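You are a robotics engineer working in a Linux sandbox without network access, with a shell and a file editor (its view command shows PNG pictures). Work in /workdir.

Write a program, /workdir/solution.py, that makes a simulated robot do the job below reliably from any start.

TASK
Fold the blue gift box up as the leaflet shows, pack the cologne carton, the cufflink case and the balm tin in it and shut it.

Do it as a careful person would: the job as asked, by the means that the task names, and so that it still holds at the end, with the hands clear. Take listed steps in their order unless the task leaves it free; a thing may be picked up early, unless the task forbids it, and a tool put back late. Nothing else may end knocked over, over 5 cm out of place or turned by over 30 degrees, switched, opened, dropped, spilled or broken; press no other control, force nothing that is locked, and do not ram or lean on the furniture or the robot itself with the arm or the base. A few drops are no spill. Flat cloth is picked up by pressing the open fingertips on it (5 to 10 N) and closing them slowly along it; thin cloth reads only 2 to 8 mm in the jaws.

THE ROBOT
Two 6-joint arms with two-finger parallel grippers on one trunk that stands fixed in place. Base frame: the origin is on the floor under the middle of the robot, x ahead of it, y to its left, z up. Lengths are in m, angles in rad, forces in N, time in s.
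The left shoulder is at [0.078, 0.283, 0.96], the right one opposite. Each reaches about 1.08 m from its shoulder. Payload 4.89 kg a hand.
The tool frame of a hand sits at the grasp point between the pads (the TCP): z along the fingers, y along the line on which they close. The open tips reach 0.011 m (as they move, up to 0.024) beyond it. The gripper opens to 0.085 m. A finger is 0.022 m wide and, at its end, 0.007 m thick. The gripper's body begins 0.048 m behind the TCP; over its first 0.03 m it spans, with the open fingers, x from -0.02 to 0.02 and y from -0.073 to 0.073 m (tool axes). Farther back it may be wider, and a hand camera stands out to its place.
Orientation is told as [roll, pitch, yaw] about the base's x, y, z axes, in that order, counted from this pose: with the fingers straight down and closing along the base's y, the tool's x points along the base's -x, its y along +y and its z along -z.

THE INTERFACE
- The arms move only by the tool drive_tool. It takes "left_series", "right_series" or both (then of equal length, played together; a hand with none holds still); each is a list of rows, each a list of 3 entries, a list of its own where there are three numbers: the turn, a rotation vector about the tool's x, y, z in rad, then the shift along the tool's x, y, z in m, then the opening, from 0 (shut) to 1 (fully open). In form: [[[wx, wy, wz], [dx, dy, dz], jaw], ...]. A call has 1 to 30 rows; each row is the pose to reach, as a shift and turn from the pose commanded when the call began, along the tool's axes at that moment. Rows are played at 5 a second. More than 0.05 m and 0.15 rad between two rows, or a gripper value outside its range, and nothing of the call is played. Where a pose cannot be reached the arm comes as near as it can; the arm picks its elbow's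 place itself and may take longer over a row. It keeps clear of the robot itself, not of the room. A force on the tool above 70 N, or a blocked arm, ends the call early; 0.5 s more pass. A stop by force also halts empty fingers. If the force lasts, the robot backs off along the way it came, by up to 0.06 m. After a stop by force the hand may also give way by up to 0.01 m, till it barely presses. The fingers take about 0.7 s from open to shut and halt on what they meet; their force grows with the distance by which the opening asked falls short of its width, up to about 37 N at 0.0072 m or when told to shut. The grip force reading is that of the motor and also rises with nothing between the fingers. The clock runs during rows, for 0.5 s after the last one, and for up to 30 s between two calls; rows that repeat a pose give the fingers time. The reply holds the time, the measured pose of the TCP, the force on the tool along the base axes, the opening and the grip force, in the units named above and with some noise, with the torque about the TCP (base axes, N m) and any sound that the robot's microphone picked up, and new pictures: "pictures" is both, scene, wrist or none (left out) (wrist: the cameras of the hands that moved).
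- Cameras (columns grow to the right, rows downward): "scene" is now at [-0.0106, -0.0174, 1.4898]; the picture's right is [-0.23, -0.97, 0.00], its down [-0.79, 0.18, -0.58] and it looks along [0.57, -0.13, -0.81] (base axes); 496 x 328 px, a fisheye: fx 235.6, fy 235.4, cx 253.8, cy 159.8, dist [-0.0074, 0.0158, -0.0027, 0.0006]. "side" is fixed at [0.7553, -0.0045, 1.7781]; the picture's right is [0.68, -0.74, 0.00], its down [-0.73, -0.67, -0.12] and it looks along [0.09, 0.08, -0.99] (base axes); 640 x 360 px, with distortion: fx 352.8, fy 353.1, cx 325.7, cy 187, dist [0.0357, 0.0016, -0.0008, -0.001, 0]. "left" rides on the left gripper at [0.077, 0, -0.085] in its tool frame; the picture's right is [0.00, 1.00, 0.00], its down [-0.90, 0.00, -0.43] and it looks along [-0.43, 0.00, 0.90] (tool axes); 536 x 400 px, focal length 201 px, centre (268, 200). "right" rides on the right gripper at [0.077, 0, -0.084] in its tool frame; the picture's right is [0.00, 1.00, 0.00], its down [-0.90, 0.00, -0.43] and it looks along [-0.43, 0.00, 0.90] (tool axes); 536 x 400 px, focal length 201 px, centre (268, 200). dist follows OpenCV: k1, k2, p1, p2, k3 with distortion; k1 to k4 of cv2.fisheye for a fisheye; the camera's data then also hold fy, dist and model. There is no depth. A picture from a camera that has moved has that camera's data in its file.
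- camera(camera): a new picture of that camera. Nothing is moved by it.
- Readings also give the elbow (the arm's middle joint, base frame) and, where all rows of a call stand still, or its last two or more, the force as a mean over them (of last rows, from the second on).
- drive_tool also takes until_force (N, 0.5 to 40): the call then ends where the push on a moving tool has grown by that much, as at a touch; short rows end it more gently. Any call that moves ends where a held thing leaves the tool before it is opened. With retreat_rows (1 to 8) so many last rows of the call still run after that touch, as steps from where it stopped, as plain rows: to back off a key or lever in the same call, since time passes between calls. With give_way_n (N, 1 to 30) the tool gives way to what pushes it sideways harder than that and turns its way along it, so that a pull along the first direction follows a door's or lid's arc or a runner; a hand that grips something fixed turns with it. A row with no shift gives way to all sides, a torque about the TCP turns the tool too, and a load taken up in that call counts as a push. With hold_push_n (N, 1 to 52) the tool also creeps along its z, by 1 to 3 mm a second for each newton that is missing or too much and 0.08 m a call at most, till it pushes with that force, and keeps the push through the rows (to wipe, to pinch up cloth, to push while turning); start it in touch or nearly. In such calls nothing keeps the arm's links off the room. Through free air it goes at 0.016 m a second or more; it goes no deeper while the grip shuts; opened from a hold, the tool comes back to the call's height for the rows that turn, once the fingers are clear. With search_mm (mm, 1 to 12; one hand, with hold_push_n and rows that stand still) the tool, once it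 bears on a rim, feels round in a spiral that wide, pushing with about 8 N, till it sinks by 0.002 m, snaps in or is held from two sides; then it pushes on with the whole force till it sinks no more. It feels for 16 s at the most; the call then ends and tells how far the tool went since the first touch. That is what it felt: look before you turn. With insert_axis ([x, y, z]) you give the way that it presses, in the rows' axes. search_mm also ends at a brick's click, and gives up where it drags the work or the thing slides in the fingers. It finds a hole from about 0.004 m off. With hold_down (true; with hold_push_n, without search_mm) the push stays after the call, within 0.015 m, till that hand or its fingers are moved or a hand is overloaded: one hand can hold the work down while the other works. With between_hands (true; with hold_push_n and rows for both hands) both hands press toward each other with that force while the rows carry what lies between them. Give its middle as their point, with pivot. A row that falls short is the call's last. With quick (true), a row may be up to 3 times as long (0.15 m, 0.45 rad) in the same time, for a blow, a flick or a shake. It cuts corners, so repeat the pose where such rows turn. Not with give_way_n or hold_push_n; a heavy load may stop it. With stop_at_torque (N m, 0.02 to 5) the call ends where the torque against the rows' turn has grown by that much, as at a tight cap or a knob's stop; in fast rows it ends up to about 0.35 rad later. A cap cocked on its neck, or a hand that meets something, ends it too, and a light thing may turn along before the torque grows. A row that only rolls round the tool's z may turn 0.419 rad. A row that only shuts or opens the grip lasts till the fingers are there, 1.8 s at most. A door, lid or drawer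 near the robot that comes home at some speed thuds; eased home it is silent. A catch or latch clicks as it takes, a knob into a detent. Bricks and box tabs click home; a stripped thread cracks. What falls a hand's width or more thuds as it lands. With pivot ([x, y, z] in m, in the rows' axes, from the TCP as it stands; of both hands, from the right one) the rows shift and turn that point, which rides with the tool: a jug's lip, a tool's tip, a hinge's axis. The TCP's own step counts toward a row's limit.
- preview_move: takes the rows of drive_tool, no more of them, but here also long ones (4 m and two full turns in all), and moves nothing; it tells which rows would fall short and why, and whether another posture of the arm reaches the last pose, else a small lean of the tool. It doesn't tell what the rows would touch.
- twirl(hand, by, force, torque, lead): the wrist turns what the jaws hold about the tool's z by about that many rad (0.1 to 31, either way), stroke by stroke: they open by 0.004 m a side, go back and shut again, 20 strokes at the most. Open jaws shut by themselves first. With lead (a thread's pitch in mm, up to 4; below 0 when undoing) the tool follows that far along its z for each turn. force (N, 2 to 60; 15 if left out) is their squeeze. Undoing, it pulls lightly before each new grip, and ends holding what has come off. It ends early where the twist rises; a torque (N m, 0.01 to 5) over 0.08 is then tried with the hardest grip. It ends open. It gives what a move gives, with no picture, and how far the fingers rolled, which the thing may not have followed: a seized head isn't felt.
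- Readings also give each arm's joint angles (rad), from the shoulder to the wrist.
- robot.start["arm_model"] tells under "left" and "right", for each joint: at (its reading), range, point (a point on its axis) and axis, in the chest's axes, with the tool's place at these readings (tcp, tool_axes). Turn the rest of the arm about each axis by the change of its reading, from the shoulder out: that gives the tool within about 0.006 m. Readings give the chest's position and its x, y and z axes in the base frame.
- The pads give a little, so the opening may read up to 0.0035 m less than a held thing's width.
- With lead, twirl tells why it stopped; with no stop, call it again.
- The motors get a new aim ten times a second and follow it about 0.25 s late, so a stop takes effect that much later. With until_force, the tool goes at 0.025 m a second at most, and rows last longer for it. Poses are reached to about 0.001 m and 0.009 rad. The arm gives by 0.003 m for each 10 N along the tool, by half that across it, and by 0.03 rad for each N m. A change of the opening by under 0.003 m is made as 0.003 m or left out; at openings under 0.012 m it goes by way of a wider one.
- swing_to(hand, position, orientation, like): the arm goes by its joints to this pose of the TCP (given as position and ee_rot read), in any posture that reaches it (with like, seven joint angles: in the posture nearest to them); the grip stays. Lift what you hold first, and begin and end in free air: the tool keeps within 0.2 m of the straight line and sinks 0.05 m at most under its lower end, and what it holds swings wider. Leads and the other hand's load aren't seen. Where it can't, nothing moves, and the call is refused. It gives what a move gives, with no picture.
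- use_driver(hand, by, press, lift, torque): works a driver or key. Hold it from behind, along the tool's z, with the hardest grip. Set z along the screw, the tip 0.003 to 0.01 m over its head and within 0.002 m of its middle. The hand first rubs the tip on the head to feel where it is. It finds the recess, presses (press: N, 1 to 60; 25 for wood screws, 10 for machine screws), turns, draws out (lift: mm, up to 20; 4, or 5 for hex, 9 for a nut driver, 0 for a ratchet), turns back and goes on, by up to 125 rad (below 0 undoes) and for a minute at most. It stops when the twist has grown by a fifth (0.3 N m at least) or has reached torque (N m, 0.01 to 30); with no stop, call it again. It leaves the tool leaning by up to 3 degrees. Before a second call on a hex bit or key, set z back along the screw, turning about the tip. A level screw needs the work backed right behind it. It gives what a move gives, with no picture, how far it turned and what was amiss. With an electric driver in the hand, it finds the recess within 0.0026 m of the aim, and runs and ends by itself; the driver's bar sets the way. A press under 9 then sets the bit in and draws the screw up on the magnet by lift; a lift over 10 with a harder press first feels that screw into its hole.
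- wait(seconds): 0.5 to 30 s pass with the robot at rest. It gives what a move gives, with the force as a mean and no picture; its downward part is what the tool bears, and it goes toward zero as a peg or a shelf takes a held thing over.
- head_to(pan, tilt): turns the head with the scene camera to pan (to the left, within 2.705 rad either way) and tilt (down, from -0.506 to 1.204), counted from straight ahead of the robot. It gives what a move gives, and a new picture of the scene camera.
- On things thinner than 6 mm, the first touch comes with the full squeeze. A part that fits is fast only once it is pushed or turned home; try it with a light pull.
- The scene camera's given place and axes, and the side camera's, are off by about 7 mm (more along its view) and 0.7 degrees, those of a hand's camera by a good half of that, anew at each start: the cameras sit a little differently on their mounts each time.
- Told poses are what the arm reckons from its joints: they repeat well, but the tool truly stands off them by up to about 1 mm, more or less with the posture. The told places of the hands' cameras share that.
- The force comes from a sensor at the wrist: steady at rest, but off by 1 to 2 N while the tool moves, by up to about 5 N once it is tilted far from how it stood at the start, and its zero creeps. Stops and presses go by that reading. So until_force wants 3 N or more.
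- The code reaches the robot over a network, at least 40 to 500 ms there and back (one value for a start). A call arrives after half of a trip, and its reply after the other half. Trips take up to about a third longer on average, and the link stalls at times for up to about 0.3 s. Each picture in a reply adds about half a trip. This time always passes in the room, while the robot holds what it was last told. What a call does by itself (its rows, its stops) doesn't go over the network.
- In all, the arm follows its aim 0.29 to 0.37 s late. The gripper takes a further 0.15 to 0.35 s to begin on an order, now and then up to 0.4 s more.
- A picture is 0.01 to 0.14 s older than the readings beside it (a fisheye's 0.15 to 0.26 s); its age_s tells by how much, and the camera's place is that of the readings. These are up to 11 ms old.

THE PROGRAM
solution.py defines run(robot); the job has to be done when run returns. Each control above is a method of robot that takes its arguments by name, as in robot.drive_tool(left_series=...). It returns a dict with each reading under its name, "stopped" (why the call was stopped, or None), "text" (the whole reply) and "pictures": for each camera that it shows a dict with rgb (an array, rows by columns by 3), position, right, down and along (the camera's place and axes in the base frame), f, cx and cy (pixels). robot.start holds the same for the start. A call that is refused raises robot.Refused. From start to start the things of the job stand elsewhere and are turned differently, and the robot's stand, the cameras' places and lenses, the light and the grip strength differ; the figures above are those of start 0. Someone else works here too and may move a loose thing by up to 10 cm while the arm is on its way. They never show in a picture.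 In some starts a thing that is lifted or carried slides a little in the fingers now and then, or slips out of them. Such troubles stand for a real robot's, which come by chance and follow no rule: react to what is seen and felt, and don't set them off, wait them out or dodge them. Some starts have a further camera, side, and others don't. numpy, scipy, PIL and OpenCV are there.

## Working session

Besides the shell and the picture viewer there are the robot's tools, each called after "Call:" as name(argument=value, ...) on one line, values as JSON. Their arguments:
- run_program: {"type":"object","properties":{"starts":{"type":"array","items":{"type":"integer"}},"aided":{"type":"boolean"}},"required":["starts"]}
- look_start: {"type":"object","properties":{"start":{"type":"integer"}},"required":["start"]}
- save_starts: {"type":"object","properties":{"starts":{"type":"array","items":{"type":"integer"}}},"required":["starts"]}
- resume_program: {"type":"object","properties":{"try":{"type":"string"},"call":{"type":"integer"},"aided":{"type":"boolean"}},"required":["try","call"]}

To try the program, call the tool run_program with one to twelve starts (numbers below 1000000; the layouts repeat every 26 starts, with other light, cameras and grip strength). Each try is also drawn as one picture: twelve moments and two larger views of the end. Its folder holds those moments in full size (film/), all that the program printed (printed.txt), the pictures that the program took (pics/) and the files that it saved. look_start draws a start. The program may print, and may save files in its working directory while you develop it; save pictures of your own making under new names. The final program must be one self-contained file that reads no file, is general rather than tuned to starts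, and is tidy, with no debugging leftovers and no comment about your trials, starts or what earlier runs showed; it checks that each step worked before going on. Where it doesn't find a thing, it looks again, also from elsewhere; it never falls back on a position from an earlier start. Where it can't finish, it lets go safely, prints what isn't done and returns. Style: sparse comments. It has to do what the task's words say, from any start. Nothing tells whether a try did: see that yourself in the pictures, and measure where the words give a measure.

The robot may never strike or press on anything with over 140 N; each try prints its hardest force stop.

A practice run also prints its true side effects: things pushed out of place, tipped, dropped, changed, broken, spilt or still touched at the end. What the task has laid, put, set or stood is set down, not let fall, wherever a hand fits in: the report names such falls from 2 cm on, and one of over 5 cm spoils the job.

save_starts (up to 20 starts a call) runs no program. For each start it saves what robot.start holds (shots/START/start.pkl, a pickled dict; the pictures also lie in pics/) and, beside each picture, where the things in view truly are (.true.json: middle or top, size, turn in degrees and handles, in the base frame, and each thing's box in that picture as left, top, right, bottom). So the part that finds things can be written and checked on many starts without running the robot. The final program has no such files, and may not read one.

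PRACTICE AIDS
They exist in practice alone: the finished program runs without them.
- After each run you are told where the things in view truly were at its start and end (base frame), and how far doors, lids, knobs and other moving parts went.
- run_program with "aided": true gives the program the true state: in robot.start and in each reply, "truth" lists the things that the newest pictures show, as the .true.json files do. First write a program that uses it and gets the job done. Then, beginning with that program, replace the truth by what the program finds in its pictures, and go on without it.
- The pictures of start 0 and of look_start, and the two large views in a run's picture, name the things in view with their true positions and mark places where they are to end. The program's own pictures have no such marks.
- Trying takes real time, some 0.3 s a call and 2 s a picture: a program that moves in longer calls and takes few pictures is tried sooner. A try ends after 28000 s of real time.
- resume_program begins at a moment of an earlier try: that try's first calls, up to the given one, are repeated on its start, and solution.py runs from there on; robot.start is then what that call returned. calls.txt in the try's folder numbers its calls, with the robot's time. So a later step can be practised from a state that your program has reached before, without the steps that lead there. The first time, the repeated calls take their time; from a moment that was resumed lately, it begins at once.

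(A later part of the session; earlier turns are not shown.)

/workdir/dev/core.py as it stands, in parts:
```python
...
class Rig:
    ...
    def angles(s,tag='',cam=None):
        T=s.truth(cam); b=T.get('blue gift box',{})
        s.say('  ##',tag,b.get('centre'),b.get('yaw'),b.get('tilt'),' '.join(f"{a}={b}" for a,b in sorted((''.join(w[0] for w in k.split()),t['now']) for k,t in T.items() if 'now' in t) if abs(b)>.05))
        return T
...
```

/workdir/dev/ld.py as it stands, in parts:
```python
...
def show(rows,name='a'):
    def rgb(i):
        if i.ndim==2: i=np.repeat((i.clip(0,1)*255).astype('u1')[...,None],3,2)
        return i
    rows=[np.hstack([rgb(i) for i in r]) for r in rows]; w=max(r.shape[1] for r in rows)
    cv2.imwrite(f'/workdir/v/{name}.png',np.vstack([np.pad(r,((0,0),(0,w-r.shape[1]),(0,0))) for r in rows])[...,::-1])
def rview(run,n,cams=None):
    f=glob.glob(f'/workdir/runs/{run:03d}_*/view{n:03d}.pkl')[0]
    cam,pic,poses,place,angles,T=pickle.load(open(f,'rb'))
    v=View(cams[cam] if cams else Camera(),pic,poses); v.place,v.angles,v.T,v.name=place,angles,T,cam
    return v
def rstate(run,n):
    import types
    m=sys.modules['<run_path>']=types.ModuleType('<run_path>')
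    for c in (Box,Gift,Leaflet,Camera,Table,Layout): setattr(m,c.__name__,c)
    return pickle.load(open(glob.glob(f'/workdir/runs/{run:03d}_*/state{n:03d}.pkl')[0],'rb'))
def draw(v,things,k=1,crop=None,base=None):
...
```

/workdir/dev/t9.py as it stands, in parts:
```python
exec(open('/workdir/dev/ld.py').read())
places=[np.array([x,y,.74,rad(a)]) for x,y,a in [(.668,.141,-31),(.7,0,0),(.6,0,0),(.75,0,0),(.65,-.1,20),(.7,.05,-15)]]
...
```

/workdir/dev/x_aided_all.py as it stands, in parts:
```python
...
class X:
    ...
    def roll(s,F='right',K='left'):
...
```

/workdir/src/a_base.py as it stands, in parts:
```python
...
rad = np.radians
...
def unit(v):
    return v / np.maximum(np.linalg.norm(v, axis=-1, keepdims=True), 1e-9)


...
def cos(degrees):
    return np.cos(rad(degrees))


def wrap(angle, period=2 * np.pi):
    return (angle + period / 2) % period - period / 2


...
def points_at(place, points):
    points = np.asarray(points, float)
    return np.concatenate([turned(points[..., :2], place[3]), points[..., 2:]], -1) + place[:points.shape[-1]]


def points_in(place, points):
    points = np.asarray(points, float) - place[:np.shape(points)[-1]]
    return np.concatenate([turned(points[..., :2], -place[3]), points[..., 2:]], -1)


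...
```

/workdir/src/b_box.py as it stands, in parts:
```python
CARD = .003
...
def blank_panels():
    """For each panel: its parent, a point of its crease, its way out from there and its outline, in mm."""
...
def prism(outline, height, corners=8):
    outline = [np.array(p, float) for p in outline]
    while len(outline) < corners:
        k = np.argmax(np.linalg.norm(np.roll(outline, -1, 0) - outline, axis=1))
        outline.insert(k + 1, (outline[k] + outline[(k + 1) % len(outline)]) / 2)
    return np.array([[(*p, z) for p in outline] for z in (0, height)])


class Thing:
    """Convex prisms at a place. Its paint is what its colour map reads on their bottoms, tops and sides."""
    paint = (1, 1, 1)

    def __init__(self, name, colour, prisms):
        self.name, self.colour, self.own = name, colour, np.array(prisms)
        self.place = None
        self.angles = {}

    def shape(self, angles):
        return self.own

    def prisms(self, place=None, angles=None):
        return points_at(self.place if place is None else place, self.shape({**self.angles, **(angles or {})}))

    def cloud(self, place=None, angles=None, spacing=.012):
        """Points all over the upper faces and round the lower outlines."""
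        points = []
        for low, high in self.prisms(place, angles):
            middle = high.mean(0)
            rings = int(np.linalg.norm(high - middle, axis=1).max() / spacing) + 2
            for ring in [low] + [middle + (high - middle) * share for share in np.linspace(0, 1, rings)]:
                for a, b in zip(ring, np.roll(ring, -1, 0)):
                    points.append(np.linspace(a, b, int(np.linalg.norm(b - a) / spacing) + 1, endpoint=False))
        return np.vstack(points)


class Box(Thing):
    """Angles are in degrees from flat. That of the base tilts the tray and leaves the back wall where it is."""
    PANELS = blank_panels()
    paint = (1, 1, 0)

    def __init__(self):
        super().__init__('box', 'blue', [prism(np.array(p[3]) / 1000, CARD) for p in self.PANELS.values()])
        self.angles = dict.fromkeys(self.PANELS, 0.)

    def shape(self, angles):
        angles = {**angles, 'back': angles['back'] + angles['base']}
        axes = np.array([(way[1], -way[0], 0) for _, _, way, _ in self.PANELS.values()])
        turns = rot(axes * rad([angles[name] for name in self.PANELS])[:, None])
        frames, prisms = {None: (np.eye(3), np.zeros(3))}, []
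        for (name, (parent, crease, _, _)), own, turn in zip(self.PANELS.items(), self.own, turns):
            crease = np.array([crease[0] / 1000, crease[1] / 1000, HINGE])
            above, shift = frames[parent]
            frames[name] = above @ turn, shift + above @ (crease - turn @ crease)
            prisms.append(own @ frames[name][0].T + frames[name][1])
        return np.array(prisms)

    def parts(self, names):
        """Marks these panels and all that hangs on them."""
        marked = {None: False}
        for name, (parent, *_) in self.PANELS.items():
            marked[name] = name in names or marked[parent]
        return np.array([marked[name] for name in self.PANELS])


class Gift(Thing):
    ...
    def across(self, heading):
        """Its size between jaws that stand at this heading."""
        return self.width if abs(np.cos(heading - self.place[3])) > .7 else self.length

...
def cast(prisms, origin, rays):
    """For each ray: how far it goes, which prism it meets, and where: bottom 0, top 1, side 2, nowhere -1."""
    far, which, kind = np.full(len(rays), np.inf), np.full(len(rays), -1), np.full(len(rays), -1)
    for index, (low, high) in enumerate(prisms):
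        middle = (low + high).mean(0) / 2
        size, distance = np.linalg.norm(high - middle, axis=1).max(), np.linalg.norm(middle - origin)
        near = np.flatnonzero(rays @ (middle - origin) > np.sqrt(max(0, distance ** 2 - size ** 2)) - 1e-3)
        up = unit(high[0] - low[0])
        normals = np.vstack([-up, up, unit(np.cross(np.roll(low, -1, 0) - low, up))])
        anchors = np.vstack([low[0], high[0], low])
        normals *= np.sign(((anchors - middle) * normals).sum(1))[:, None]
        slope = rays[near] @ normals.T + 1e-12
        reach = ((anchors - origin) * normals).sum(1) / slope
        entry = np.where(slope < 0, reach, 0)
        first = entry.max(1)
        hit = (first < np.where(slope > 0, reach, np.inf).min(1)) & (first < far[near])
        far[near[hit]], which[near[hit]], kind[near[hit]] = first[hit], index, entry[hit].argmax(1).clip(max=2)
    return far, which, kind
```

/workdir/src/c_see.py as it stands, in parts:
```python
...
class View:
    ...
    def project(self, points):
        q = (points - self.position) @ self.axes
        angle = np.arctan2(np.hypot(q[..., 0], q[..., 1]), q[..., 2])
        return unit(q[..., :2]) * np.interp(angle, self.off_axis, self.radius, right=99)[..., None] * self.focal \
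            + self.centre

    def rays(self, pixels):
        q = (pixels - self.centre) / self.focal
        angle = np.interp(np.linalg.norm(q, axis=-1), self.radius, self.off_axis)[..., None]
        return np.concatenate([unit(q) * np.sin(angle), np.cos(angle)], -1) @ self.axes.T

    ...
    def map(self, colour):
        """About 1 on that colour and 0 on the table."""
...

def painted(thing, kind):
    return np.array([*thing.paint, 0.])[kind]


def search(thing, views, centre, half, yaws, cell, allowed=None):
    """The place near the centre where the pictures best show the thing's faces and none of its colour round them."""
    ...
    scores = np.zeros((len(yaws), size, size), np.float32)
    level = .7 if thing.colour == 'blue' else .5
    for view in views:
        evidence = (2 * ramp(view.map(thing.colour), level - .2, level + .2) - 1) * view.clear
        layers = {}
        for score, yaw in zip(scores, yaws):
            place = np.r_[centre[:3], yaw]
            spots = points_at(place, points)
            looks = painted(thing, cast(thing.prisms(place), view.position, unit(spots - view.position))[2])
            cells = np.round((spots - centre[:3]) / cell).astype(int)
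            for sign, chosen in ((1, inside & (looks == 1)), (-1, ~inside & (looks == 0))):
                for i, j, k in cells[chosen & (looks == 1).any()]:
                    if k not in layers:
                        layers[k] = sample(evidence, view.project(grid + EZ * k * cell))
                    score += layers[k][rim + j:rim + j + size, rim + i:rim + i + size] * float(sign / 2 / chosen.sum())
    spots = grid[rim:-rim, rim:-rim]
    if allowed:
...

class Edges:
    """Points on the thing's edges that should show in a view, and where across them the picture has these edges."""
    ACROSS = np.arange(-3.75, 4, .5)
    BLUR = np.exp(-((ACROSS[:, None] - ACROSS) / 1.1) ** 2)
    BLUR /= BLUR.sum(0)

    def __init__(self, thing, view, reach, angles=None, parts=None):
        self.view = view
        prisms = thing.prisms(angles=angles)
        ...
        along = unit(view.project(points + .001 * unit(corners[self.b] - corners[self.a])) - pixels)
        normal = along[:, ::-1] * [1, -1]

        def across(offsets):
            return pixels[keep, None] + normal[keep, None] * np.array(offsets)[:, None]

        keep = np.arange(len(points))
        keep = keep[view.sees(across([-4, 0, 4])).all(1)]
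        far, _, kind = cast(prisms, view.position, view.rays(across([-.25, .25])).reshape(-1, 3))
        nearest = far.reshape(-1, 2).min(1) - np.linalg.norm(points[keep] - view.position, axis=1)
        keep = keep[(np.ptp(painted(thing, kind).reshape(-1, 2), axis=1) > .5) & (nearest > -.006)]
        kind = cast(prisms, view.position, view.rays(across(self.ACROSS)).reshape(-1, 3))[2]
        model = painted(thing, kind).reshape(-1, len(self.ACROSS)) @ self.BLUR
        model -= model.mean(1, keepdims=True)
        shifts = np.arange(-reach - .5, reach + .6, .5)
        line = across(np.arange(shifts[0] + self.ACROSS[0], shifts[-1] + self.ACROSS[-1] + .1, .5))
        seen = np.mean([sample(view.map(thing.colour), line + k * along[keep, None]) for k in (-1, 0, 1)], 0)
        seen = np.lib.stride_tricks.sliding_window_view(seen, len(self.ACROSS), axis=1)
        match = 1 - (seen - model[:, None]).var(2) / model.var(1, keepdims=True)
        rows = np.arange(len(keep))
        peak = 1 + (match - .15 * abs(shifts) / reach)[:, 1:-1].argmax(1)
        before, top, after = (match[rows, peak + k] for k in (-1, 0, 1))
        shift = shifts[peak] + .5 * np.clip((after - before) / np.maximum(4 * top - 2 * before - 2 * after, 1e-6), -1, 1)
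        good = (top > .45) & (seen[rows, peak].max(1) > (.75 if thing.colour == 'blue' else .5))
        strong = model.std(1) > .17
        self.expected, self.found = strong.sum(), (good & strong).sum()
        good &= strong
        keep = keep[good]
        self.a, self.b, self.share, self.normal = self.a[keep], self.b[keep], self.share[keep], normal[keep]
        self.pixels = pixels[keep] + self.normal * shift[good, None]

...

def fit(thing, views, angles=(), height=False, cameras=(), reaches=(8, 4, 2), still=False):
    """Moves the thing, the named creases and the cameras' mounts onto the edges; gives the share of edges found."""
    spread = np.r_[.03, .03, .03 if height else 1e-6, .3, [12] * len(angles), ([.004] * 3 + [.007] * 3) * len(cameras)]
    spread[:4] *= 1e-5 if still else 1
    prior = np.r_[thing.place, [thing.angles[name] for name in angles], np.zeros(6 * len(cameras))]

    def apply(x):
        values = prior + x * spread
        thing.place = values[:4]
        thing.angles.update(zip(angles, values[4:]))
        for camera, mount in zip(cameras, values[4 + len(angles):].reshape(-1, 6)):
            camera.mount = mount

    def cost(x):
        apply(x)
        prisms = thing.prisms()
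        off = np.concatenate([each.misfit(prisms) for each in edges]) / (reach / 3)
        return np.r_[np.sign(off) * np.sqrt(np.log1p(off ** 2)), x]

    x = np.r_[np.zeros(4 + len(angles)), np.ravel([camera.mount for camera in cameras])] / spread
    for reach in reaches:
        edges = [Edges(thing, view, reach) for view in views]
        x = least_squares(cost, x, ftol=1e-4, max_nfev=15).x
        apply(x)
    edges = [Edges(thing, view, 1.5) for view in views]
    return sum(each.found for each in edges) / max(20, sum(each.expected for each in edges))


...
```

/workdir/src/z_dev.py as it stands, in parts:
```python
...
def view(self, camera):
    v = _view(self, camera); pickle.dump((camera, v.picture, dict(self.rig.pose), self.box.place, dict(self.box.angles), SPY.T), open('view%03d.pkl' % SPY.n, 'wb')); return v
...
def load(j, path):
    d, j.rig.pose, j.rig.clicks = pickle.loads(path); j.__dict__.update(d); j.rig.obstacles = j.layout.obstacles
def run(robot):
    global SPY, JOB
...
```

Call:
resume_program(try="031_start1", call=228, aided=true)

```text
start 1: the program ran to its end; ended at 1215 s after 282 calls; force stops 0; side effects: none; picture: runs/047_start1/film.png
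truly, at the start (base frame, m): blue gift box middle [0.675, 0.152, 0.741], turned -31.0 degrees; cologne carton middle [0.927, 0.121, 0.751], turned -1.0 degrees; blue gift box inside top [0.675, 0.153, 0.743], turned -31.0 degrees; cufflink case middle [0.482, -0.022, 0.751], turned -19.0 degrees; balm tin middle [0.948, -0.002, 0.75], turned 34.0 degrees; blue gift box inner wall middle [0.598, 0.023, 0.741], turned to -0.0 degrees (shut 90.0, open 0.0); blue gift box wall top middle [0.613, 0.048, 0.741], turned to -0.0 degrees (shut 90.0, open 0.0); blue gift box left back ear middle [0.619, 0.289, 0.741], turned to 0.0 degrees (shut 90.0, open 0.0); blue gift box left side middle [0.573, 0.212, 0.741], turned to -0.0 degrees (shut 90.0, open 0.0); blue gift box right front ear middle [0.73, 0.014, 0.741], turned to -0.0 degrees (shut 90.0, open 0.0); blue gift box front wall middle [0.628, 0.074, 0.741], turned to -0.0 degrees (shut 90.0, open 0.0); blue gift box left lid wing middle [0.675, 0.36, 0.741], turned to 0.0 degrees (shut 90.0, open 0.0); blue gift box left front ear middle [0.527, 0.135, 0.741], turned to -0.0 degrees (shut 90.0, open 0.0); blue gift box back wall middle [0.721, 0.23, 0.741], turned to -0.0 degrees (shut 90.0, open 0.0); blue gift box lid middle [0.765, 0.303, 0.741], turned to -0.0 degrees (shut 90.0, open 0.0); blue gift box right side middle [0.776, 0.091, 0.741], turned to -0.0 degrees (shut 90.0, open 0.0)
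truly, at the end (base frame, m): blue gift box middle [0.674, 0.145, 0.741], turned -30.0 degrees; cologne carton middle [0.676, 0.147, 0.754], turned 61.0 degrees; blue gift box inside top [0.675, 0.146, 0.743], turned -30.0 degrees; cufflink case middle [0.717, 0.124, 0.754], turned -30.0 degrees; balm tin middle [0.632, 0.173, 0.753], turned 29.0 degrees; blue gift box wall top middle [0.643, 0.092, 0.795], turned to 83.7 degrees (shut 90.0, open 0.0); blue gift box right front ear middle [0.697, 0.061, 0.768], turned to 89.6 degrees (shut 90.0, open 0.0); blue gift box front wall middle [0.642, 0.089, 0.768], turned to 89.5 degrees (shut 90.0, open 0.0); blue gift box inner wall middle [0.645, 0.095, 0.769], turned to 95.4 degrees (shut 90.0, open 0.0); blue gift box lid flap middle [0.648, 0.099, 0.767], turned to 85.3 degrees (shut 90.0, open 0.0); blue gift box lid middle [0.677, 0.15, 0.792], turned to 94.6 degrees (shut 90.0, open 0.0); blue gift box back wall middle [0.706, 0.201, 0.768], turned to 88.2 degrees (shut 90.0, open 0.0); blue gift box right back ear middle [0.757, 0.165, 0.768], turned to 93.8 degrees (shut 90.0, open 0.0); blue gift box left front ear middle [0.59, 0.123, 0.768], turned to 89.6 degrees (shut 90.0, open 0.0); blue gift box right lid wing middle [0.75, 0.106, 0.772], turned to 96.5 degrees (shut 90.0, open 0.0); blue gift box right side middle [0.753, 0.099, 0.768], turned to 90.0 degrees (shut 90.0, open 0.0)
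truly, parts that move: blue gift box inner wall turns from 90 (shut) to 0 (open) degrees: -0 at the start, -0 to 108.7 on the way, 95.4 at the end; blue gift box wall top turns from 90 (shut) to 0 (open) degrees: -0 at the start, -0 to 89.2 on the way, 83.7 at the end; blue gift box left back ear turns from 90 (shut) to 0 (open) degrees: 0 at the start, -6.7 to 162.5 on the way, 93.8 at the end; blue gift box left side turns from 90 (shut) to 0 (open) degrees: -0 at the start, -0 to 90.2 on the way, 90.1 at the end; blue gift box right front ear turns from 90 (shut) to 0 (open) degrees: -0 at the start, -0 to 104 on the way, 89.6 at the end; blue gift box front wall turns from 90 (shut) to 0 (open) degrees: -0 at the start, -0 to 90.5 on the way, 89.5 at the end; blue gift box left lid wing turns from 90 (shut) to 0 (open) degrees: 0 at the start, 0 to 158.7 on the way, 95.1 at the end; blue gift box left front ear turns from 90 (shut) to 0 (open) degrees: -0 at the start, -0 to 102.9 on the way, 89.6 at the end
```

```bash
cd /workdir && dev/lg
```

```text
== /workdir/runs/047_start1
228 0s lock_front 
   !! 241 ['heard: click, click']
  253 look_at_box 0.669 0.142 330 err(0.4 -1.2 -0.2) fr=89/90 to=83/85 in=90/94 s-=88 e--=91/90 e-+=0/-7 s+=89/89 e+-=89/90 e++=0/-8 q0.72
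253 566s sweep (('ear', -1, 1), 160)
  267 look_at_box 0.670 0.142 330 err(-0.0 -1.3 -0.2) fr=88/90 to=84/85 in=90/94 s-=88 e--=91/90 e-+=97/98 s+=89/89 e+-=89/90 e++=0/-8 q0.68
267 608s sweep (('ear', 1, 1), 160)
  281 look_at_box 0.670 0.142 330 err(0.1 -1.3 -0.2) fr=88/90 to=82/85 in=90/94 s-=88 e--=91/90 e-+=97/98 s+=89/89 e+-=89/90 e++=96/97 q0.69
281 650s fold ('base', 92, 'right')
  307 look_at_box 0.672 0.146 330 err(0.7 -0.6 -0.3) ba=46/46 fr=88/90 to=76/85 in=90/94 s-=90/89 e--=91/90 e-+=95/96 s+=89/89 e+-=89/90 e++=96/96 q0.66
307 719s fold (('wing', -1), 160, 'left')
  336 look_at_box 0.673 0.145 330 err(0.6 -1.1 -0.3) ba=46/46 fr=88/90 to=77/85 in=90/94 s-=90/89 w-=96 e--=91/90 e-+=96/96 s+=89/89 e+-=89/90 e++=96/96 q0.67
336 790s fold (('wing', 1), 160, 'left')
  370 look_at_box 0.674 0.146 330 err(-0.1 -1.1 -0.4) ba=46 fr=91/90 to=72/85 in=90/94 s-=90/89 w-=96 e--=91/90 e-+=95/96 s+=90/89 w+=99/97 e+-=89/90 e++=96/96 q0.67
370 879s fold ('flap', 100, 'left')
  399 look_at_box 0.674 0.146 330 err(0.9 -0.1 -0.3) ba=46 fr=89/90 to=79/85 in=90/94 fl=52/56 s-=90/89 w-=96 e--=91/90 e-+=95 s+=89/89 w+=99/96 e+-=89/90 e++=96/96 q0.63
399 952s lower_tray 
  407 look_at_box 0.674 0.147 331 err(0.4 -0.5 -0.7) fr=89/90 to=79/84 in=90/95 ba=44/44 fl=56/56 s-=89 w-=95/95 e--=91/90 e-+=95 s+=89 w+=97/96 e+-=89/90 e++=94/96 q0.68
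407 967s pack cologne carton
  409 look_at col [928 121 739   0] err(-1.2 -0.0 -1 t0)
409 972s park cologne carton
409 972s carry cologne carton left 0>0
  418 carry None
  436 look_at col [856 117 739   1] err(-0.4 -1.5 -1 t0)
436 1033s carry cologne carton left 1>61
  446 carry None
  448 look_at col [676 148 742  61] err(-0.4 0.3 -0 t0)
448 1059s pack balm tin
  450 look_at bal [948  -1 739   7] err(0.2 -1.3 0 t0)
450 1062s park balm tin
450 1062s carry balm tin left 7>7
  459 carry None
  461 look_at bal [871  30 739   6] err(-0.0 -0.9 0 t0)
461 1086s carry balm tin left -24>-29
   !! 466 ['stopped in row 6 (left hand): the held thing left the tool; the commanded pose is now the measured one']
   !! 467 ['stopped in row 6 (left hand): the held thing left the tool; the commanded pose is now the measured one']
  473 carry None
  475 look_at bal [631 175 742  -2] err(2.4 -1.6 0 t0)
475 1116s pack cufflink case
  477 look_at cuf [481 -21 739 161] err(0.9 -1.3 0 t0)
477 1119s carry cufflink case left -19>-29
  487 carry None
  489 look_at cuf [717 124 742 152] err(-0.3 0.5 -2 t0)
  493 look_at_box 0.674 0.147 331 err(-0.1 -0.6 -0.9) fr=89/90 to=78/84 in=90/95 ba=43/43 fl=55/56 s-=89 w-=96/95 e--=91/90 e-+=92 s+=90 w+=98/96 e+-=89/90 e++=89/91 q0.69
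493 1153s shut 
   FORCE 498 40.35975718460159
  510 look_at_box 0.675 0.144 331 err(-1.0 0.7 -0.8) fr=89/90 to=80/84 in=90/95 ba=86/88 li=85/95 fl=76/85 s-=89 w-=103 e--=90/90 e-+=88 s+=93/90 w+=120/96 e+-=89/90 e++=89/94 q0.74
end 510 1214s real 849 cpu 26
```

View /workdir/runs/047_start1/film.png

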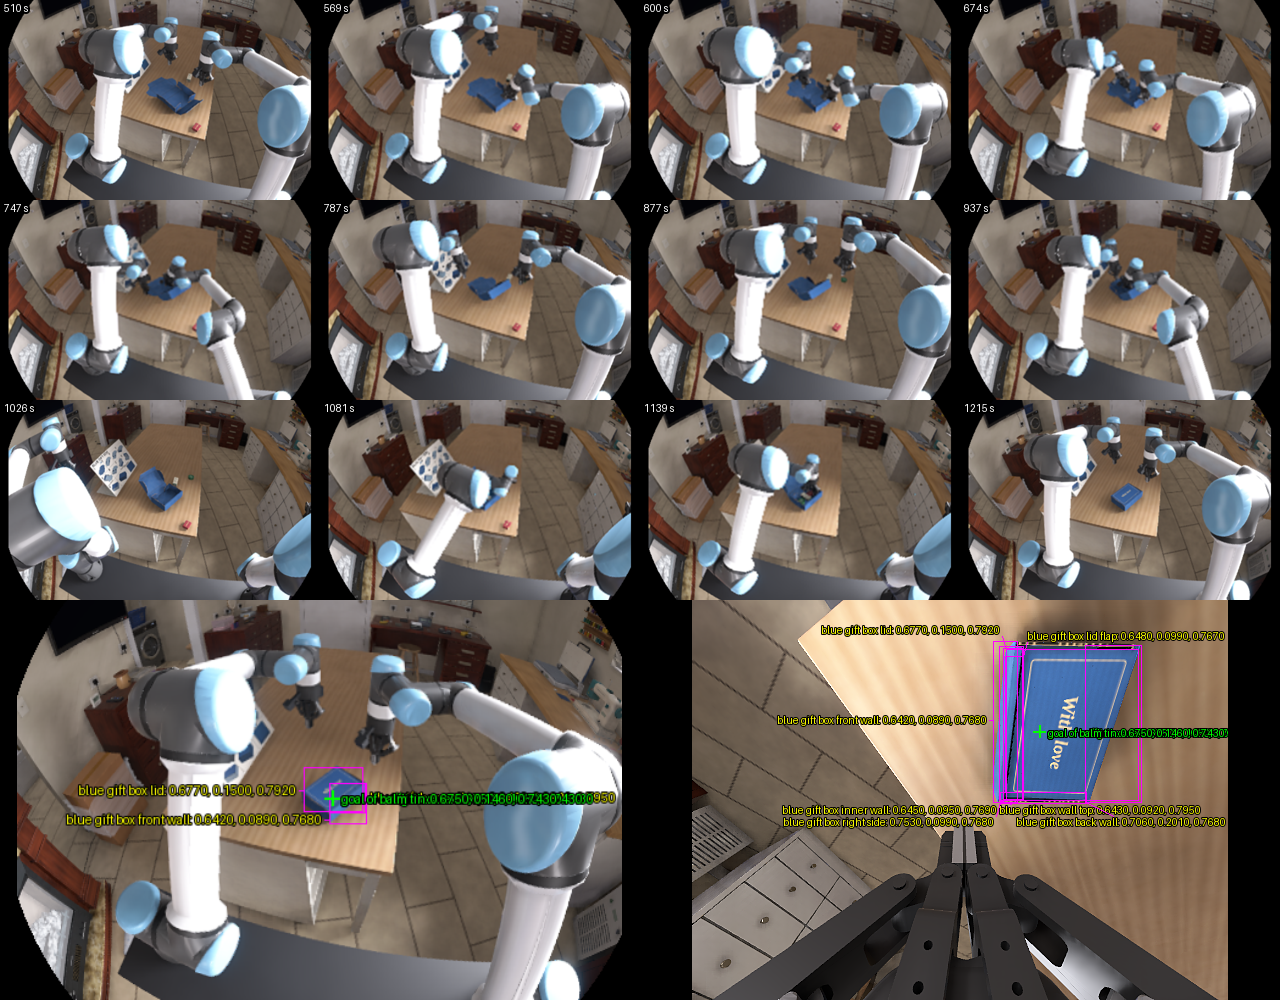

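```bash
cd /workdir && dev/raw 47 241 250; echo; dev/raw 47 436 475; echo; dev/raw 47 493 510
```

```text
241 d r [-60.7 -58.3 63.4] [-1.8 -0.7 18.9] w0.0/32 [41.9 -60.9 16.4] [-0.8 -0.4 -0.5] w12.0/0
242 d r [-60.7 -58.3 63.4] [-1.3 -0.5 18.6] w0.0/32 [41.7 -60.7 16.4] [-0.8 -0.2 -0.1] w30.0/0
243 d l [-60.8 -58.3 62.6] [-4.3 -0.2 30.3] w0.0/32 [41.5 -60.8 16.6] [-0.9 -0.4 0.1] w30.0/0
244 d l [-60.4 10.4 80.4] [0. -0.7 -0.2] w0.0/34 [41.7 -60.4 16.2] [-1. 0.1 0.1] w30.0/0
245 d r [-60.4 10.5 80.4] [-0. -1.2 0.] w0.0/34 [41.7 -60.9 119.8] [-1.3 -0.4 -1.] w30.0/0
246 d r [-60.5 10.5 80.6] [-0.1 -0.2 0.1] w0.0/34 [40.4 -119.7 209.8] [-0.3 0.1 -0.5] w0.0/32
247 d l [40.5 150.3 210.2] [-0.8 -0. 0.] w0.0/34 [39.8 -119.8 210.1] [-0.6 0.6 -0.3] w0.0/32
250 d r [40.5 150.3 210.2] [-1.1 0.3 0.] w0.0/34 [39.7 -120. 279.9] [-0.6 -0.6 -0.2] w0.0/32

437 d l [174. 63.6 65.6] [-0.4 0.1 0.] w52.4/0 [99.3 -777.6 360.] [0.4 -0.3 -0.7] w0.0/32
439 d l [174.9 64.2 34.3] [-0.5 0.5 0.5] w52.4/0 [99.3 -777.6 360.] [0. -0.2 -0.7] w0.0/32
440 d l [175. 64.2 5.] [-0.9 0. 0.2] w52.4/0 [99.3 -777.6 360.] [0.2 0.1 -0.7] w0.0/32
441 d l [174.9 64.3 5.5] [-0.8 0. -0.1] w31.9/6 [99.4 -777.6 360.] [0.5 -0.2 -1.] w0.0/32
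442 d l [0.3 4.3 59.4] [-1. 0.5 0.2] w31.9/5 [99.2 -777.5 360.] [0.3 0.3 -0.7] w0.0/32
443 d l [0.9 4.6 20.5] [-0.9 0.3 -0.3] w31.9/5 [99.3 -777.6 360.] [0.6 0.2 -0.6] w0.0/32
444 d l [0.6 4.6 7.9] [-0.2 0.3 0.9] w31.9/5 [99.3 -777.6 360.] [0.4 0.3 -0.7] w0.0/32
445 d l [0.7 4.5 7.5] [-0.3 -0.1 0.8] w39.5/0 [99.4 -777.6 360.] [0.6 0.2 -0.7] w0.0/32
446 d l [0.2 4.4 70.1] [-0.7 0.2 0.] w39.5/0 [99.4 -777.6 360.] [0.9 0.3 -0.4] w0.0/32
447 d l [41.5 27.4 90.9] [-0.6 -0.2 -0.1] w0.0/30 [99.4 -777.6 360.] [0.4 0. -0.3] w0.0/32
449 d l [311. 27.8 100.9] [-0.9 -0.4 1.] w0.0/31 [99.3 -777.7 360.] [0.6 0.4 -0.7] w0.0/32
451 d l [310.5 4.8 65.5] [-0.5 -0.6 1.5] w69.7/0 [99.3 -777.6 360.] [0.1 0.2 -0.1] w0.0/32
453 d l [310.2 6.1 37.] [-1.1 -0.5 1.4] w69.7/0 [99.3 -777.6 360.] [-0.1 0.3 -0.2] w0.0/32
454 d l [310.5 5.9 11.3] [-0.3 -0.4 1.6] w69.7/0 [99.3 -777.6 360.] [-0. 0.2 -0.1] w0.0/33
455 d l [310.8 6.1 10.7] [-1. -0.8 0.3] w48.4/2 [99.4 -777.6 360.] [0.2 0.2 -0.1] w0.0/32
456 d l [230.6 -5.1 22.9] [-0.8 -0.1 1.] w48.4/2 [99.3 -777.6 360.] [0.2 -0.1 0.] w0.0/32
457 d l [230.5 -5.1 8.6] [-1.1 -0.1 3.9] w48.4/40 [99.3 -777.6 360.] [-0.1 0.2 0.1] w0.0/32
458 d l [230.5 -4.9 7.8] [-0.7 -0.5 1.4] w56.0/0 [99.4 -777.6 360.] [0.2 0.3 0.1] w0.0/32
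459 d l [230.7 -5.1 70.4] [-0.7 -0.8 1.] w56.0/0 [99.4 -777.6 360.] [0.1 0. -0.2] w0.0/32
460 d l [255.1 16.5 96.9] [-0.4 -0.1 0.4] w0.0/34 [99.3 -777.6 360.] [0. 0. -0.2] w0.0/32
462 d l [229. -5.3 65.2] [-0.8 0.7 0.4] w69.2/0 [99.3 -777.6 360.] [-0. 0.1 -0.2] w0.0/32
464 d l [229.9 -5.3 31.4] [-0.4 -0. 0.4] w69.2/0 [99.3 -777.6 360.] [-0.2 -0.1 -0.2] w0.0/32
465 d l [229.9 -5.1 5.6] [-0.7 0.2 0.6] w69.2/0 [99.3 -777.6 360.] [-0.2 -0. 0.4] w0.0/32
466 d l [230.1 -5.4 5.7] [-0.7 -0. 0.6] w49.3/4 [99.3 -777.6 360.] [-0.3 0.4 -0.3] w0.0/32
467 d l [230. -5.4 5.6] [-0.8 0.4 0.1] w48.7/4 [99.3 -777.6 360.] [-0.1 0. 0.] w0.0/32
468 d l [229.9 -5.4 4.8] [-0.8 0.1 -0.2] w48.7/3 [99.4 -777.6 360.] [-0.3 -0.4 0.1] w0.0/32
469 d l [-48.6 3.4 57.] [-0.2 -0. 0.1] w48.7/3 [99.2 -777.5 360.] [-0.4 -0. -0.1] w0.0/32
470 d l [-49.4 2.9 20.1] [-0.8 0.7 0.] w48.7/3 [99.3 -777.6 360.] [-0.3 -0.1 0.1] w0.0/32
471 d l [-48.9 3.3 8.7] [-0.4 0.3 0.] w48.7/4 [99.4 -777.6 360.] [-0.1 -0.2 -0.1] w0.0/32
472 d l [-48.8 3.1 9.2] [-1.3 0.3 0.5] w56.0/0 [99.3 -777.6 360.] [-0.7 0.1 -0.2] w0.0/32
473 d l [-48.8 3. 70.7] [-0.7 0.6 -0.3] w56.0/0 [99.4 -777.6 360.] [-0.8 0. 0.1] w0.0/32
474 d l [-7.9 26.2 91.2] [-1.2 0.3 0.] w0.0/30 [99.3 -777.6 360.] [-0.6 0. 0.1] w0.0/32

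494 d r [40.6 149.4 210.6] [-0.4 0.7 0.1] w0.0/33 [-0.1 -86.6 43.5] [1.4 -0.9 -1.6] w0.0/32
495 d l [0.9 221.3 91.2] [-0.1 0.5 0.] w0.0/33 [-0.1 -86.8 43.5] [1.5 -0.6 -2.] w0.0/32
496 d r [0.9 221.3 91.5] [-0.3 0.6 0.7] w0.0/32 [0.1 -74.7 43.5] [1.4 -1.4 -2.3] w0.0/32
497 d l [0. 94.5 152.8] [-0.5 1.1 -0.3] w0.0/33 [0.1 -74.7 43.6] [1.3 -1. -2.4] w0.0/32
498 d l [0.7 92.5 130.] [-7.7 7.5 38.9] w0.0/33 [-0.6 -74.6 44.] [1.1 -0.6 -1.6] w0.0/32
499 d l [-0. 22.9 84.5] [-0.2 3.2 1.] w0.0/32 [0.1 -74.9 43.7] [1.4 -3.3 -1.2] w0.0/32
500 d r [-0.2 22.7 84.6] [-0.1 1.7 1.9] w0.0/31 [-0.5 -110.8 76.2] [0.3 -0.7 -1.3] w0.0/32
501 d r [-0.1 24.6 87.4] [-1.4 6.7 8.5] w0.0/32 [-0.4 -62.3 57.8] [0.3 -4.4 -0.7] w0.0/32
502 d l [-0.1 16.7 71.1] [-0.3 3.2 5.6] w0.0/32 [-0.2 -61.7 59.1] [0.4 -2.8 -0.8] w0.0/31
503 d r [-0.2 16.3 69.2] [0.7 2. 2.4] w0.0/32 [-0.3 -160.9 98.6] [-0.3 0.2 -1.3] w0.0/32
504 d l [-0.4 14.4 53.4] [-1.5 0.6 5.6] w0.0/32 [-0.4 -160.8 98.7] [-0. -0.4 -0.9] w0.0/32
505 w [-0.2 14.7 53.3] [-1.4 1.6 5.2] w0.0/32 [-0.5 -160.7 98.6] [-0. -0.1 -1.3] w0.0/33
506 d l [-0.6 14.8 71.2] [-0.4 0.9 0.] w0.0/32 [-0.4 -160.7 98.5] [-0.2 -0. -1.3] w0.0/32
507 d r [-0.6 14.8 71.2] [-0.2 0.8 0.] w0.0/33 [40. -120.3 210.2] [0.1 0. -1.2] w0.0/32
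508 d l [40.5 149. 210.6] [-0.4 0.5 0.4] w0.0/32 [40. -120.3 210.3] [-0. -0.4 -0.9] w0.0/32
```

```bash
cd /workdir && dev/raw 47 409 421; ls runs/047_start1/view* | sed 's/.*view//' | tr '\n' ' '; cat > dev/t10.py <<'E'
exec(open('/workdir/dev/ld.py').read())
def edges_pic(v,thing,k=2,crop=None):
    im=draw(v,[],k)
    E=Edges(thing,v,1.5); al=Edges.__new__(Edges)
    # all strong points
    import types
    return E
run=47; d,_,_=rstate(run,407); cams=d['cameras']; box=d['box']
src=open('/workdir/src/c_see.py').read()
exec(src[src.index('class Edges'):src.index('def fit(')].replace("        good &= strong\n","        self.dbg=(pixels[keep],good,strong)\n        good &= strong\n".replace("good,strong","good.copy(),strong")))
ims=[]
for n in (406,407):
    v=rview(run,n,cams); E=Edges(box,v,1.5); im=draw(v,[],3)
    for p,g,s in zip(*E.dbg):
        if s: cv2.circle(im,tuple(((p+.5)*3).astype(int)),2,(0,255,0) if g else (255,0,0),-1)
    c=(v.project(points_at(box.place,[0,.03,.04]))*3).astype(int); r=330
    ims.append(np.pad(im,((r,r),(r,r),(0,0)))[c[1]:c[1]+2*r,c[0]:c[0]+2*r]); print(E.found,E.expected)
show([ims])
E
python3 dev/t10.py
```

```text
410 d l [234.5 102.6 66.1] [-0.5 -0.1 1.4] w52.1/0 [39.4 -121.2 209.8] [-0.3 0.1 0.5] w0.0/32
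412 d l [234.4 104. 38.2] [-1. 0.2 1.1] w52.1/0 [39.4 -121.1 209.8] [-0.7 0.2 0.5] w0.0/32
413 d l [234.8 104.4 8.5] [-1.3 -0.2 1.3] w52.1/0 [39.4 -121.1 209.8] [-0.3 -0.1 0.5] w0.0/32
414 d l [234.6 104.1 8.8] [-0.9 0.3 1.] w30.0/0 [39.4 -121.1 209.8] [0. -0.1 0.7] w0.0/32
415 d l [214.6 108.5 21.1] [-0.7 -0. 1.7] w30.0/0 [39.4 -121.1 209.8] [-0.3 0.1 0.4] w0.0/32
416 d l [214.7 108.2 18.9] [-0.9 0. 1.4] w30.0/0 [39.4 -121.1 209.7] [-0.1 0.3 0.4] w0.0/32
417 d l [214.4 108. 20.2] [-0.8 -0.1 1.6] w39.2/0 [39.4 -121.1 209.8] [-0.4 -0. 0.5] w0.0/32
418 d l [214.1 108. 70.7] [-0.4 -0.2 0.8] w39.2/0 [39.4 -121.1 209.7] [-0.2 0.2 0.5] w0.0/32
419 d l [239.2 128. 97.8] [-0.8 0.2 0.8] w0.0/33 [39.4 -121.1 209.8] [-0.1 0.6 0.5] w0.0/32
421 d l [178.6 71.8 222.7] [-0.9 0.5 0.6] w0.0/33 [39.4 -121.1 209.8] [-0.2 -0. -0.4] w0.0/32
248.pkl 249.pkl 252.pkl 253.pkl 266.pkl 267.pkl 280.pkl 281.pkl 306.pkl 307.pkl 335.pkl 336.pkl 365.pkl 366.pkl 369.pkl 370.pkl 398.pkl 399.pkl 406.pkl 407.pkl 409.pkl 411.pkl 420.pkl 422.pkl 424.pkl 426.pkl 429.pkl 431.pkl 434.pkl 436.pkl 438.pkl 448.pkl 450.pkl 452.pkl 461.pkl 463.pkl 475.pkl 477.pkl 479.pkl 489.pkl 492.pkl 493.pkl 509.pkl 510.pkl 269 390
209 315
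```

View /workdir/v/a.png

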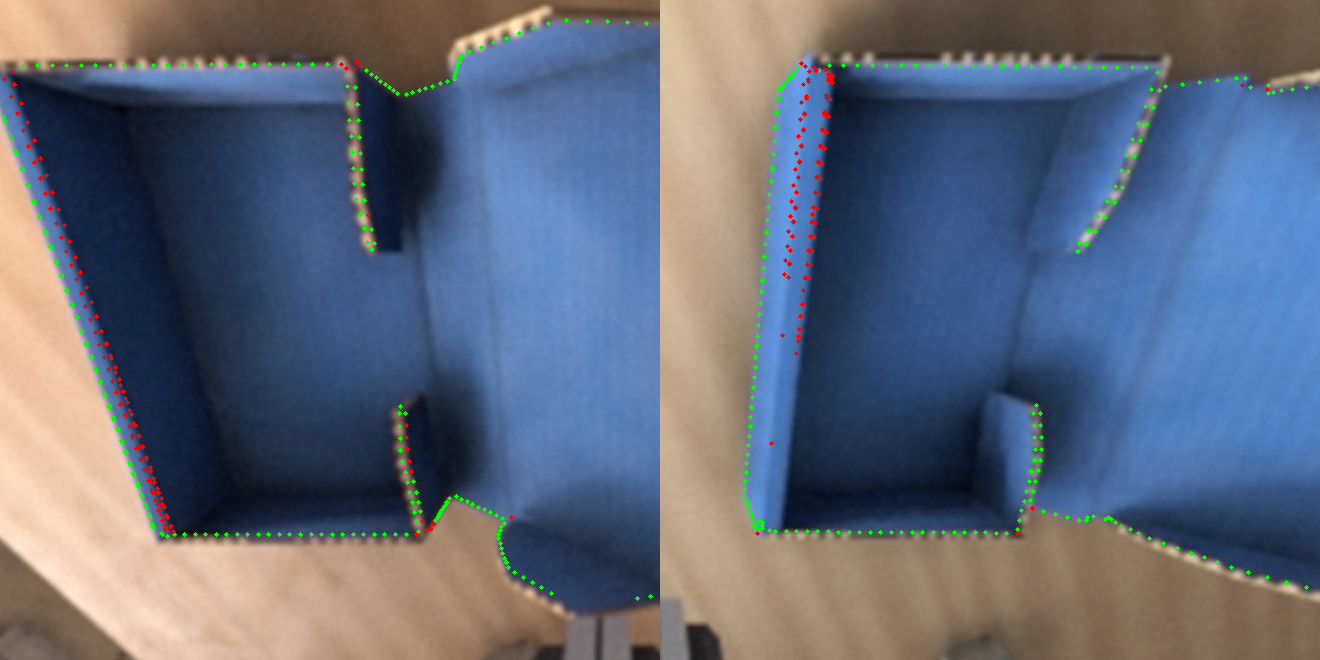

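```bash
cd /workdir && python3 - <<'E'
p='src/b_box.py'; s=open(p).read()
s=s.replace('''    """Convex prisms at a place. Its paint is what its colour map reads on their bottoms, tops and sides."""
    paint = (1, 1, 1)

    def __init__(self, name, colour, prisms):
        self.name, self.colour, self.own = name, colour, np.array(prisms)
        self.place = None
        self.angles = {}
''','''    """Convex prisms at a place. Its paint is what its colour map reads on their bottoms, tops and sides."""
    paint = (1, 1, 1)

    def __init__(self, name, colour, prisms):
        self.name, self.colour, self.own = name, colour, np.array(prisms)
        self.place = None
        self.angles = {}

    def looks(self, which, face):
        return np.array([*self.paint, 0.])[face.clip(max=2)]
''')
s=s.replace('''    PANELS = blank_panels()
    paint = (1, 1, 0)

    def __init__(self):
        super().__init__('box', 'blue', [prism(np.array(p[3]) / 1000, CARD) for p in self.PANELS.values()])
        self.angles = dict.fromkeys(self.PANELS, 0.)
''','''    PANELS = blank_panels()

    def __init__(self):
        super().__init__('box', 'blue', [prism(np.array(p[3]) / 1000, CARD) for p in self.PANELS.values()])
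        self.angles = dict.fromkeys(self.PANELS, 0.)
        outlines = (self.own[:, 0, :, :2] * 1000).astype(np.float32)
        creased = [[sum(cv2.pointPolygonTest(other, middle, True) > -.5 for other in outlines) > 1
                    for middle in (outline + np.roll(outline, -1, 0)) / 2] for outline in outlines]
        self.paint = np.c_[np.ones((len(outlines), 2)), creased, np.zeros(len(outlines))]

    def looks(self, which, face):
        """Faces and creases are blue, cut edges are not."""
        return self.paint[which, face]
''')
s=s.replace('''which prism it meets, and where: bottom 0, top 1, side 2, nowhere -1."""
    far, which, kind =''','''which prism it meets, and on which face: bottom 0, top 1, then the sides."""
    far, which, face =''')
s=s.replace('''far[near[hit]], which[near[hit]], kind[near[hit]] = first[hit], index, entry[hit].argmax(1).clip(max=2)
    return far, which, kind''','''far[near[hit]], which[near[hit]], face[near[hit]] = first[hit], index, entry[hit].argmax(1)
    return far, which, face''')
open(p,'w').write(s)
p='src/c_see.py'; s=open(p).read()
s=s.replace('''def painted(thing, kind):
    return np.array([*thing.paint, 0.])[kind]


''','')
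s=s.replace("looks = painted(thing, cast(thing.prisms(place), view.position, unit(spots - view.position))[2])","looks = thing.looks(*cast(thing.prisms(place), view.position, unit(spots - view.position))[1:])")
s=s.replace("far, _, kind = cast(prisms","far, *hits = cast(prisms").replace("np.ptp(painted(thing, kind).reshape(-1, 2), axis=1)","np.ptp(thing.looks(*hits).reshape(-1, 2), axis=1)")
s=s.replace('''        kind = cast(prisms, view.position, view.rays(across(self.ACROSS)).reshape(-1, 3))[2]
        model = painted(thing, kind).reshape''','''        _, *hits = cast(prisms, view.position, view.rays(across(self.ACROSS)).reshape(-1, 3))
        model = thing.looks(*hits).reshape''')
open(p,'w').write(s)
p='src/z_dev.py'; s=open(p).read()
s=s.replace("j.rig.obstacles = j.layout.obstacles\ndef run","j.rig.obstacles = j.layout.obstacles; j.box.paint = Box().paint\ndef run")
open(p,'w').write(s)
p='dev/ld.py'; s=open(p).read()
s=s.replace("    return pickle.load(open(glob.glob(f'/workdir/runs/{run:03d}_*/state{n:03d}.pkl')[0],'rb'))","    r=pickle.load(open(glob.glob(f'/workdir/runs/{run:03d}_*/state{n:03d}.pkl')[0],'rb')); r[0]['box'].paint=Box().paint; return r")
open(p,'w').write(s)
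E
grep -n "painted\|kind" src/[a-f]*.py; cat > dev/t11.py <<'E'
exec(open('/workdir/dev/ld.py').read())
run=47; d,_,_=rstate(run,407); cams=d['cameras']; box=d['box']; print(box.paint.astype(int))
TN={'front':'front wall','top':'wall top','lid':'lid','flap':'lid flap','back':'back wall'}
for n in (249,253,267,307,336,366,399,407,493,510):
    V=[rview(run,k,cams) for k in (n-1,n)]; box.place=V[0].place.copy(); box.angles=dict(V[0].angles)
    if n in(249,253): pass
    fit(box,V,reaches=(10,4)); q=fit(box,V,[k for k,a in box.angles.items() if a>3],reaches=(5,3,2))
    b=V[1].T['blue gift box']; c=points_in(box.place,b['centre'])*1e3; c[1]-=64*(1-cos(b['tilt']))
    print(n,'%.2f'%q,c[:2],'%.1f'%wrap(b['yaw']-np.degrees(box.place[3]),360),{k:(round(box.angles[k]),round(V[1].T[t]['now'])) for k,t in TN.items() if t in V[1].T})
g=d['gifts'][0]
ims=[]
for n in (411,420,422,436):
    v=rview(run,n,cams); t=v.T['cologne carton']; print(n,t['centre'],t['n']); g.place=np.r_[t['centre'][:2],box.place[2],rad(t['yaw'])]
    ims.append((draw(v,[],1),v.map('cream')))
show([[a for a,b in ims[:2]],[b for a,b in ims[:2]],[a for a,b in ims[2:]]])
E
python3 dev/t11.py
```

```text
[[1 1 1 1 1 1 1 1 1 1 0]
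 [1 1 1 1 1 1 0 1 1 0 0]
 [1 1 1 1 1 1 0 1 1 0 0]
 [1 1 0 0 0 1 1 1 1 0 0]
 [1 1 1 1 1 1 0 1 1 0 0]
 [1 1 1 1 1 1 1 1 1 1 0]
 [1 1 1 1 1 1 0 0 0 0 0]
 [1 1 1 0 0 0 0 1 1 1 0]
 [1 1 0 0 0 0 0 0 0 1 0]
 [1 1 1 1 0 0 0 0 0 0 0]
 [1 1 1 1 0 0 0 0 0 0 0]
 [1 1 1 0 0 0 0 1 1 1 0]
 [1 1 0 0 0 0 0 0 0 1 0]
 [1 1 1 1 0 0 0 0 0 0 0]
 [1 1 1 1 0 0 0 0 0 0 0]]
249 0.89 [ 0.7 -1.2] -0.1 {'front': (88, 90), 'top': (87, 85), 'lid': (0, 0), 'back': (0, 0)}
253 0.90 [ 0.6 -1.2] -0.1 {'front': (89, 90), 'top': (90, 85), 'lid': (0, 0), 'back': (0, 0)}
267 0.93 [ 0.3 -1.3] -0.2 {'front': (88, 90), 'top': (85, 85), 'lid': (0, 0), 'back': (0, 0)}
307 0.97 [ 0.7 -0.5] -0.2 {'front': (88, 90), 'top': (87, 85), 'lid': (0, 0), 'back': (0, 46)}
336 0.97 [ 0.7 -1. ] -0.3 {'front': (88, 90), 'top': (85, 85), 'lid': (0, 0), 'back': (0, 46)}
366 0.95 [ 0.4 -0.5] -0.2 {'front': (88, 90), 'top': (86, 85), 'lid': (0, 0), 'back': (0, 46)}
399 0.95 [1.  0.1] -0.3 {'front': (89, 90), 'top': (86, 85), 'lid': (0, 0), 'flap': (52, 56), 'back': (0, 46)}
407 0.93 [ 0.4 -0.5] -0.7 {'front': (89, 90), 'top': (81, 84), 'lid': (0, 0), 'flap': (56, 56), 'back': (44, 44)}
493 0.92 [ 0.1 -0.6] -0.8 {'front': (89, 90), 'top': (81, 84), 'lid': (0, 0), 'flap': (55, 56), 'back': (43, 43)}
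510 0.96 [0.4 0.7] -0.7 {'front': (90, 90), 'top': (78, 84), 'lid': (93, 95), 'flap': (87, 85), 'back': (87, 88)}
411 [0.927, 0.121, 0.751] 411
420 [0.856, 0.115, 0.751] 420
422 [0.856, 0.115, 0.751] 422
436 [0.856, 0.115, 0.751] 436
```

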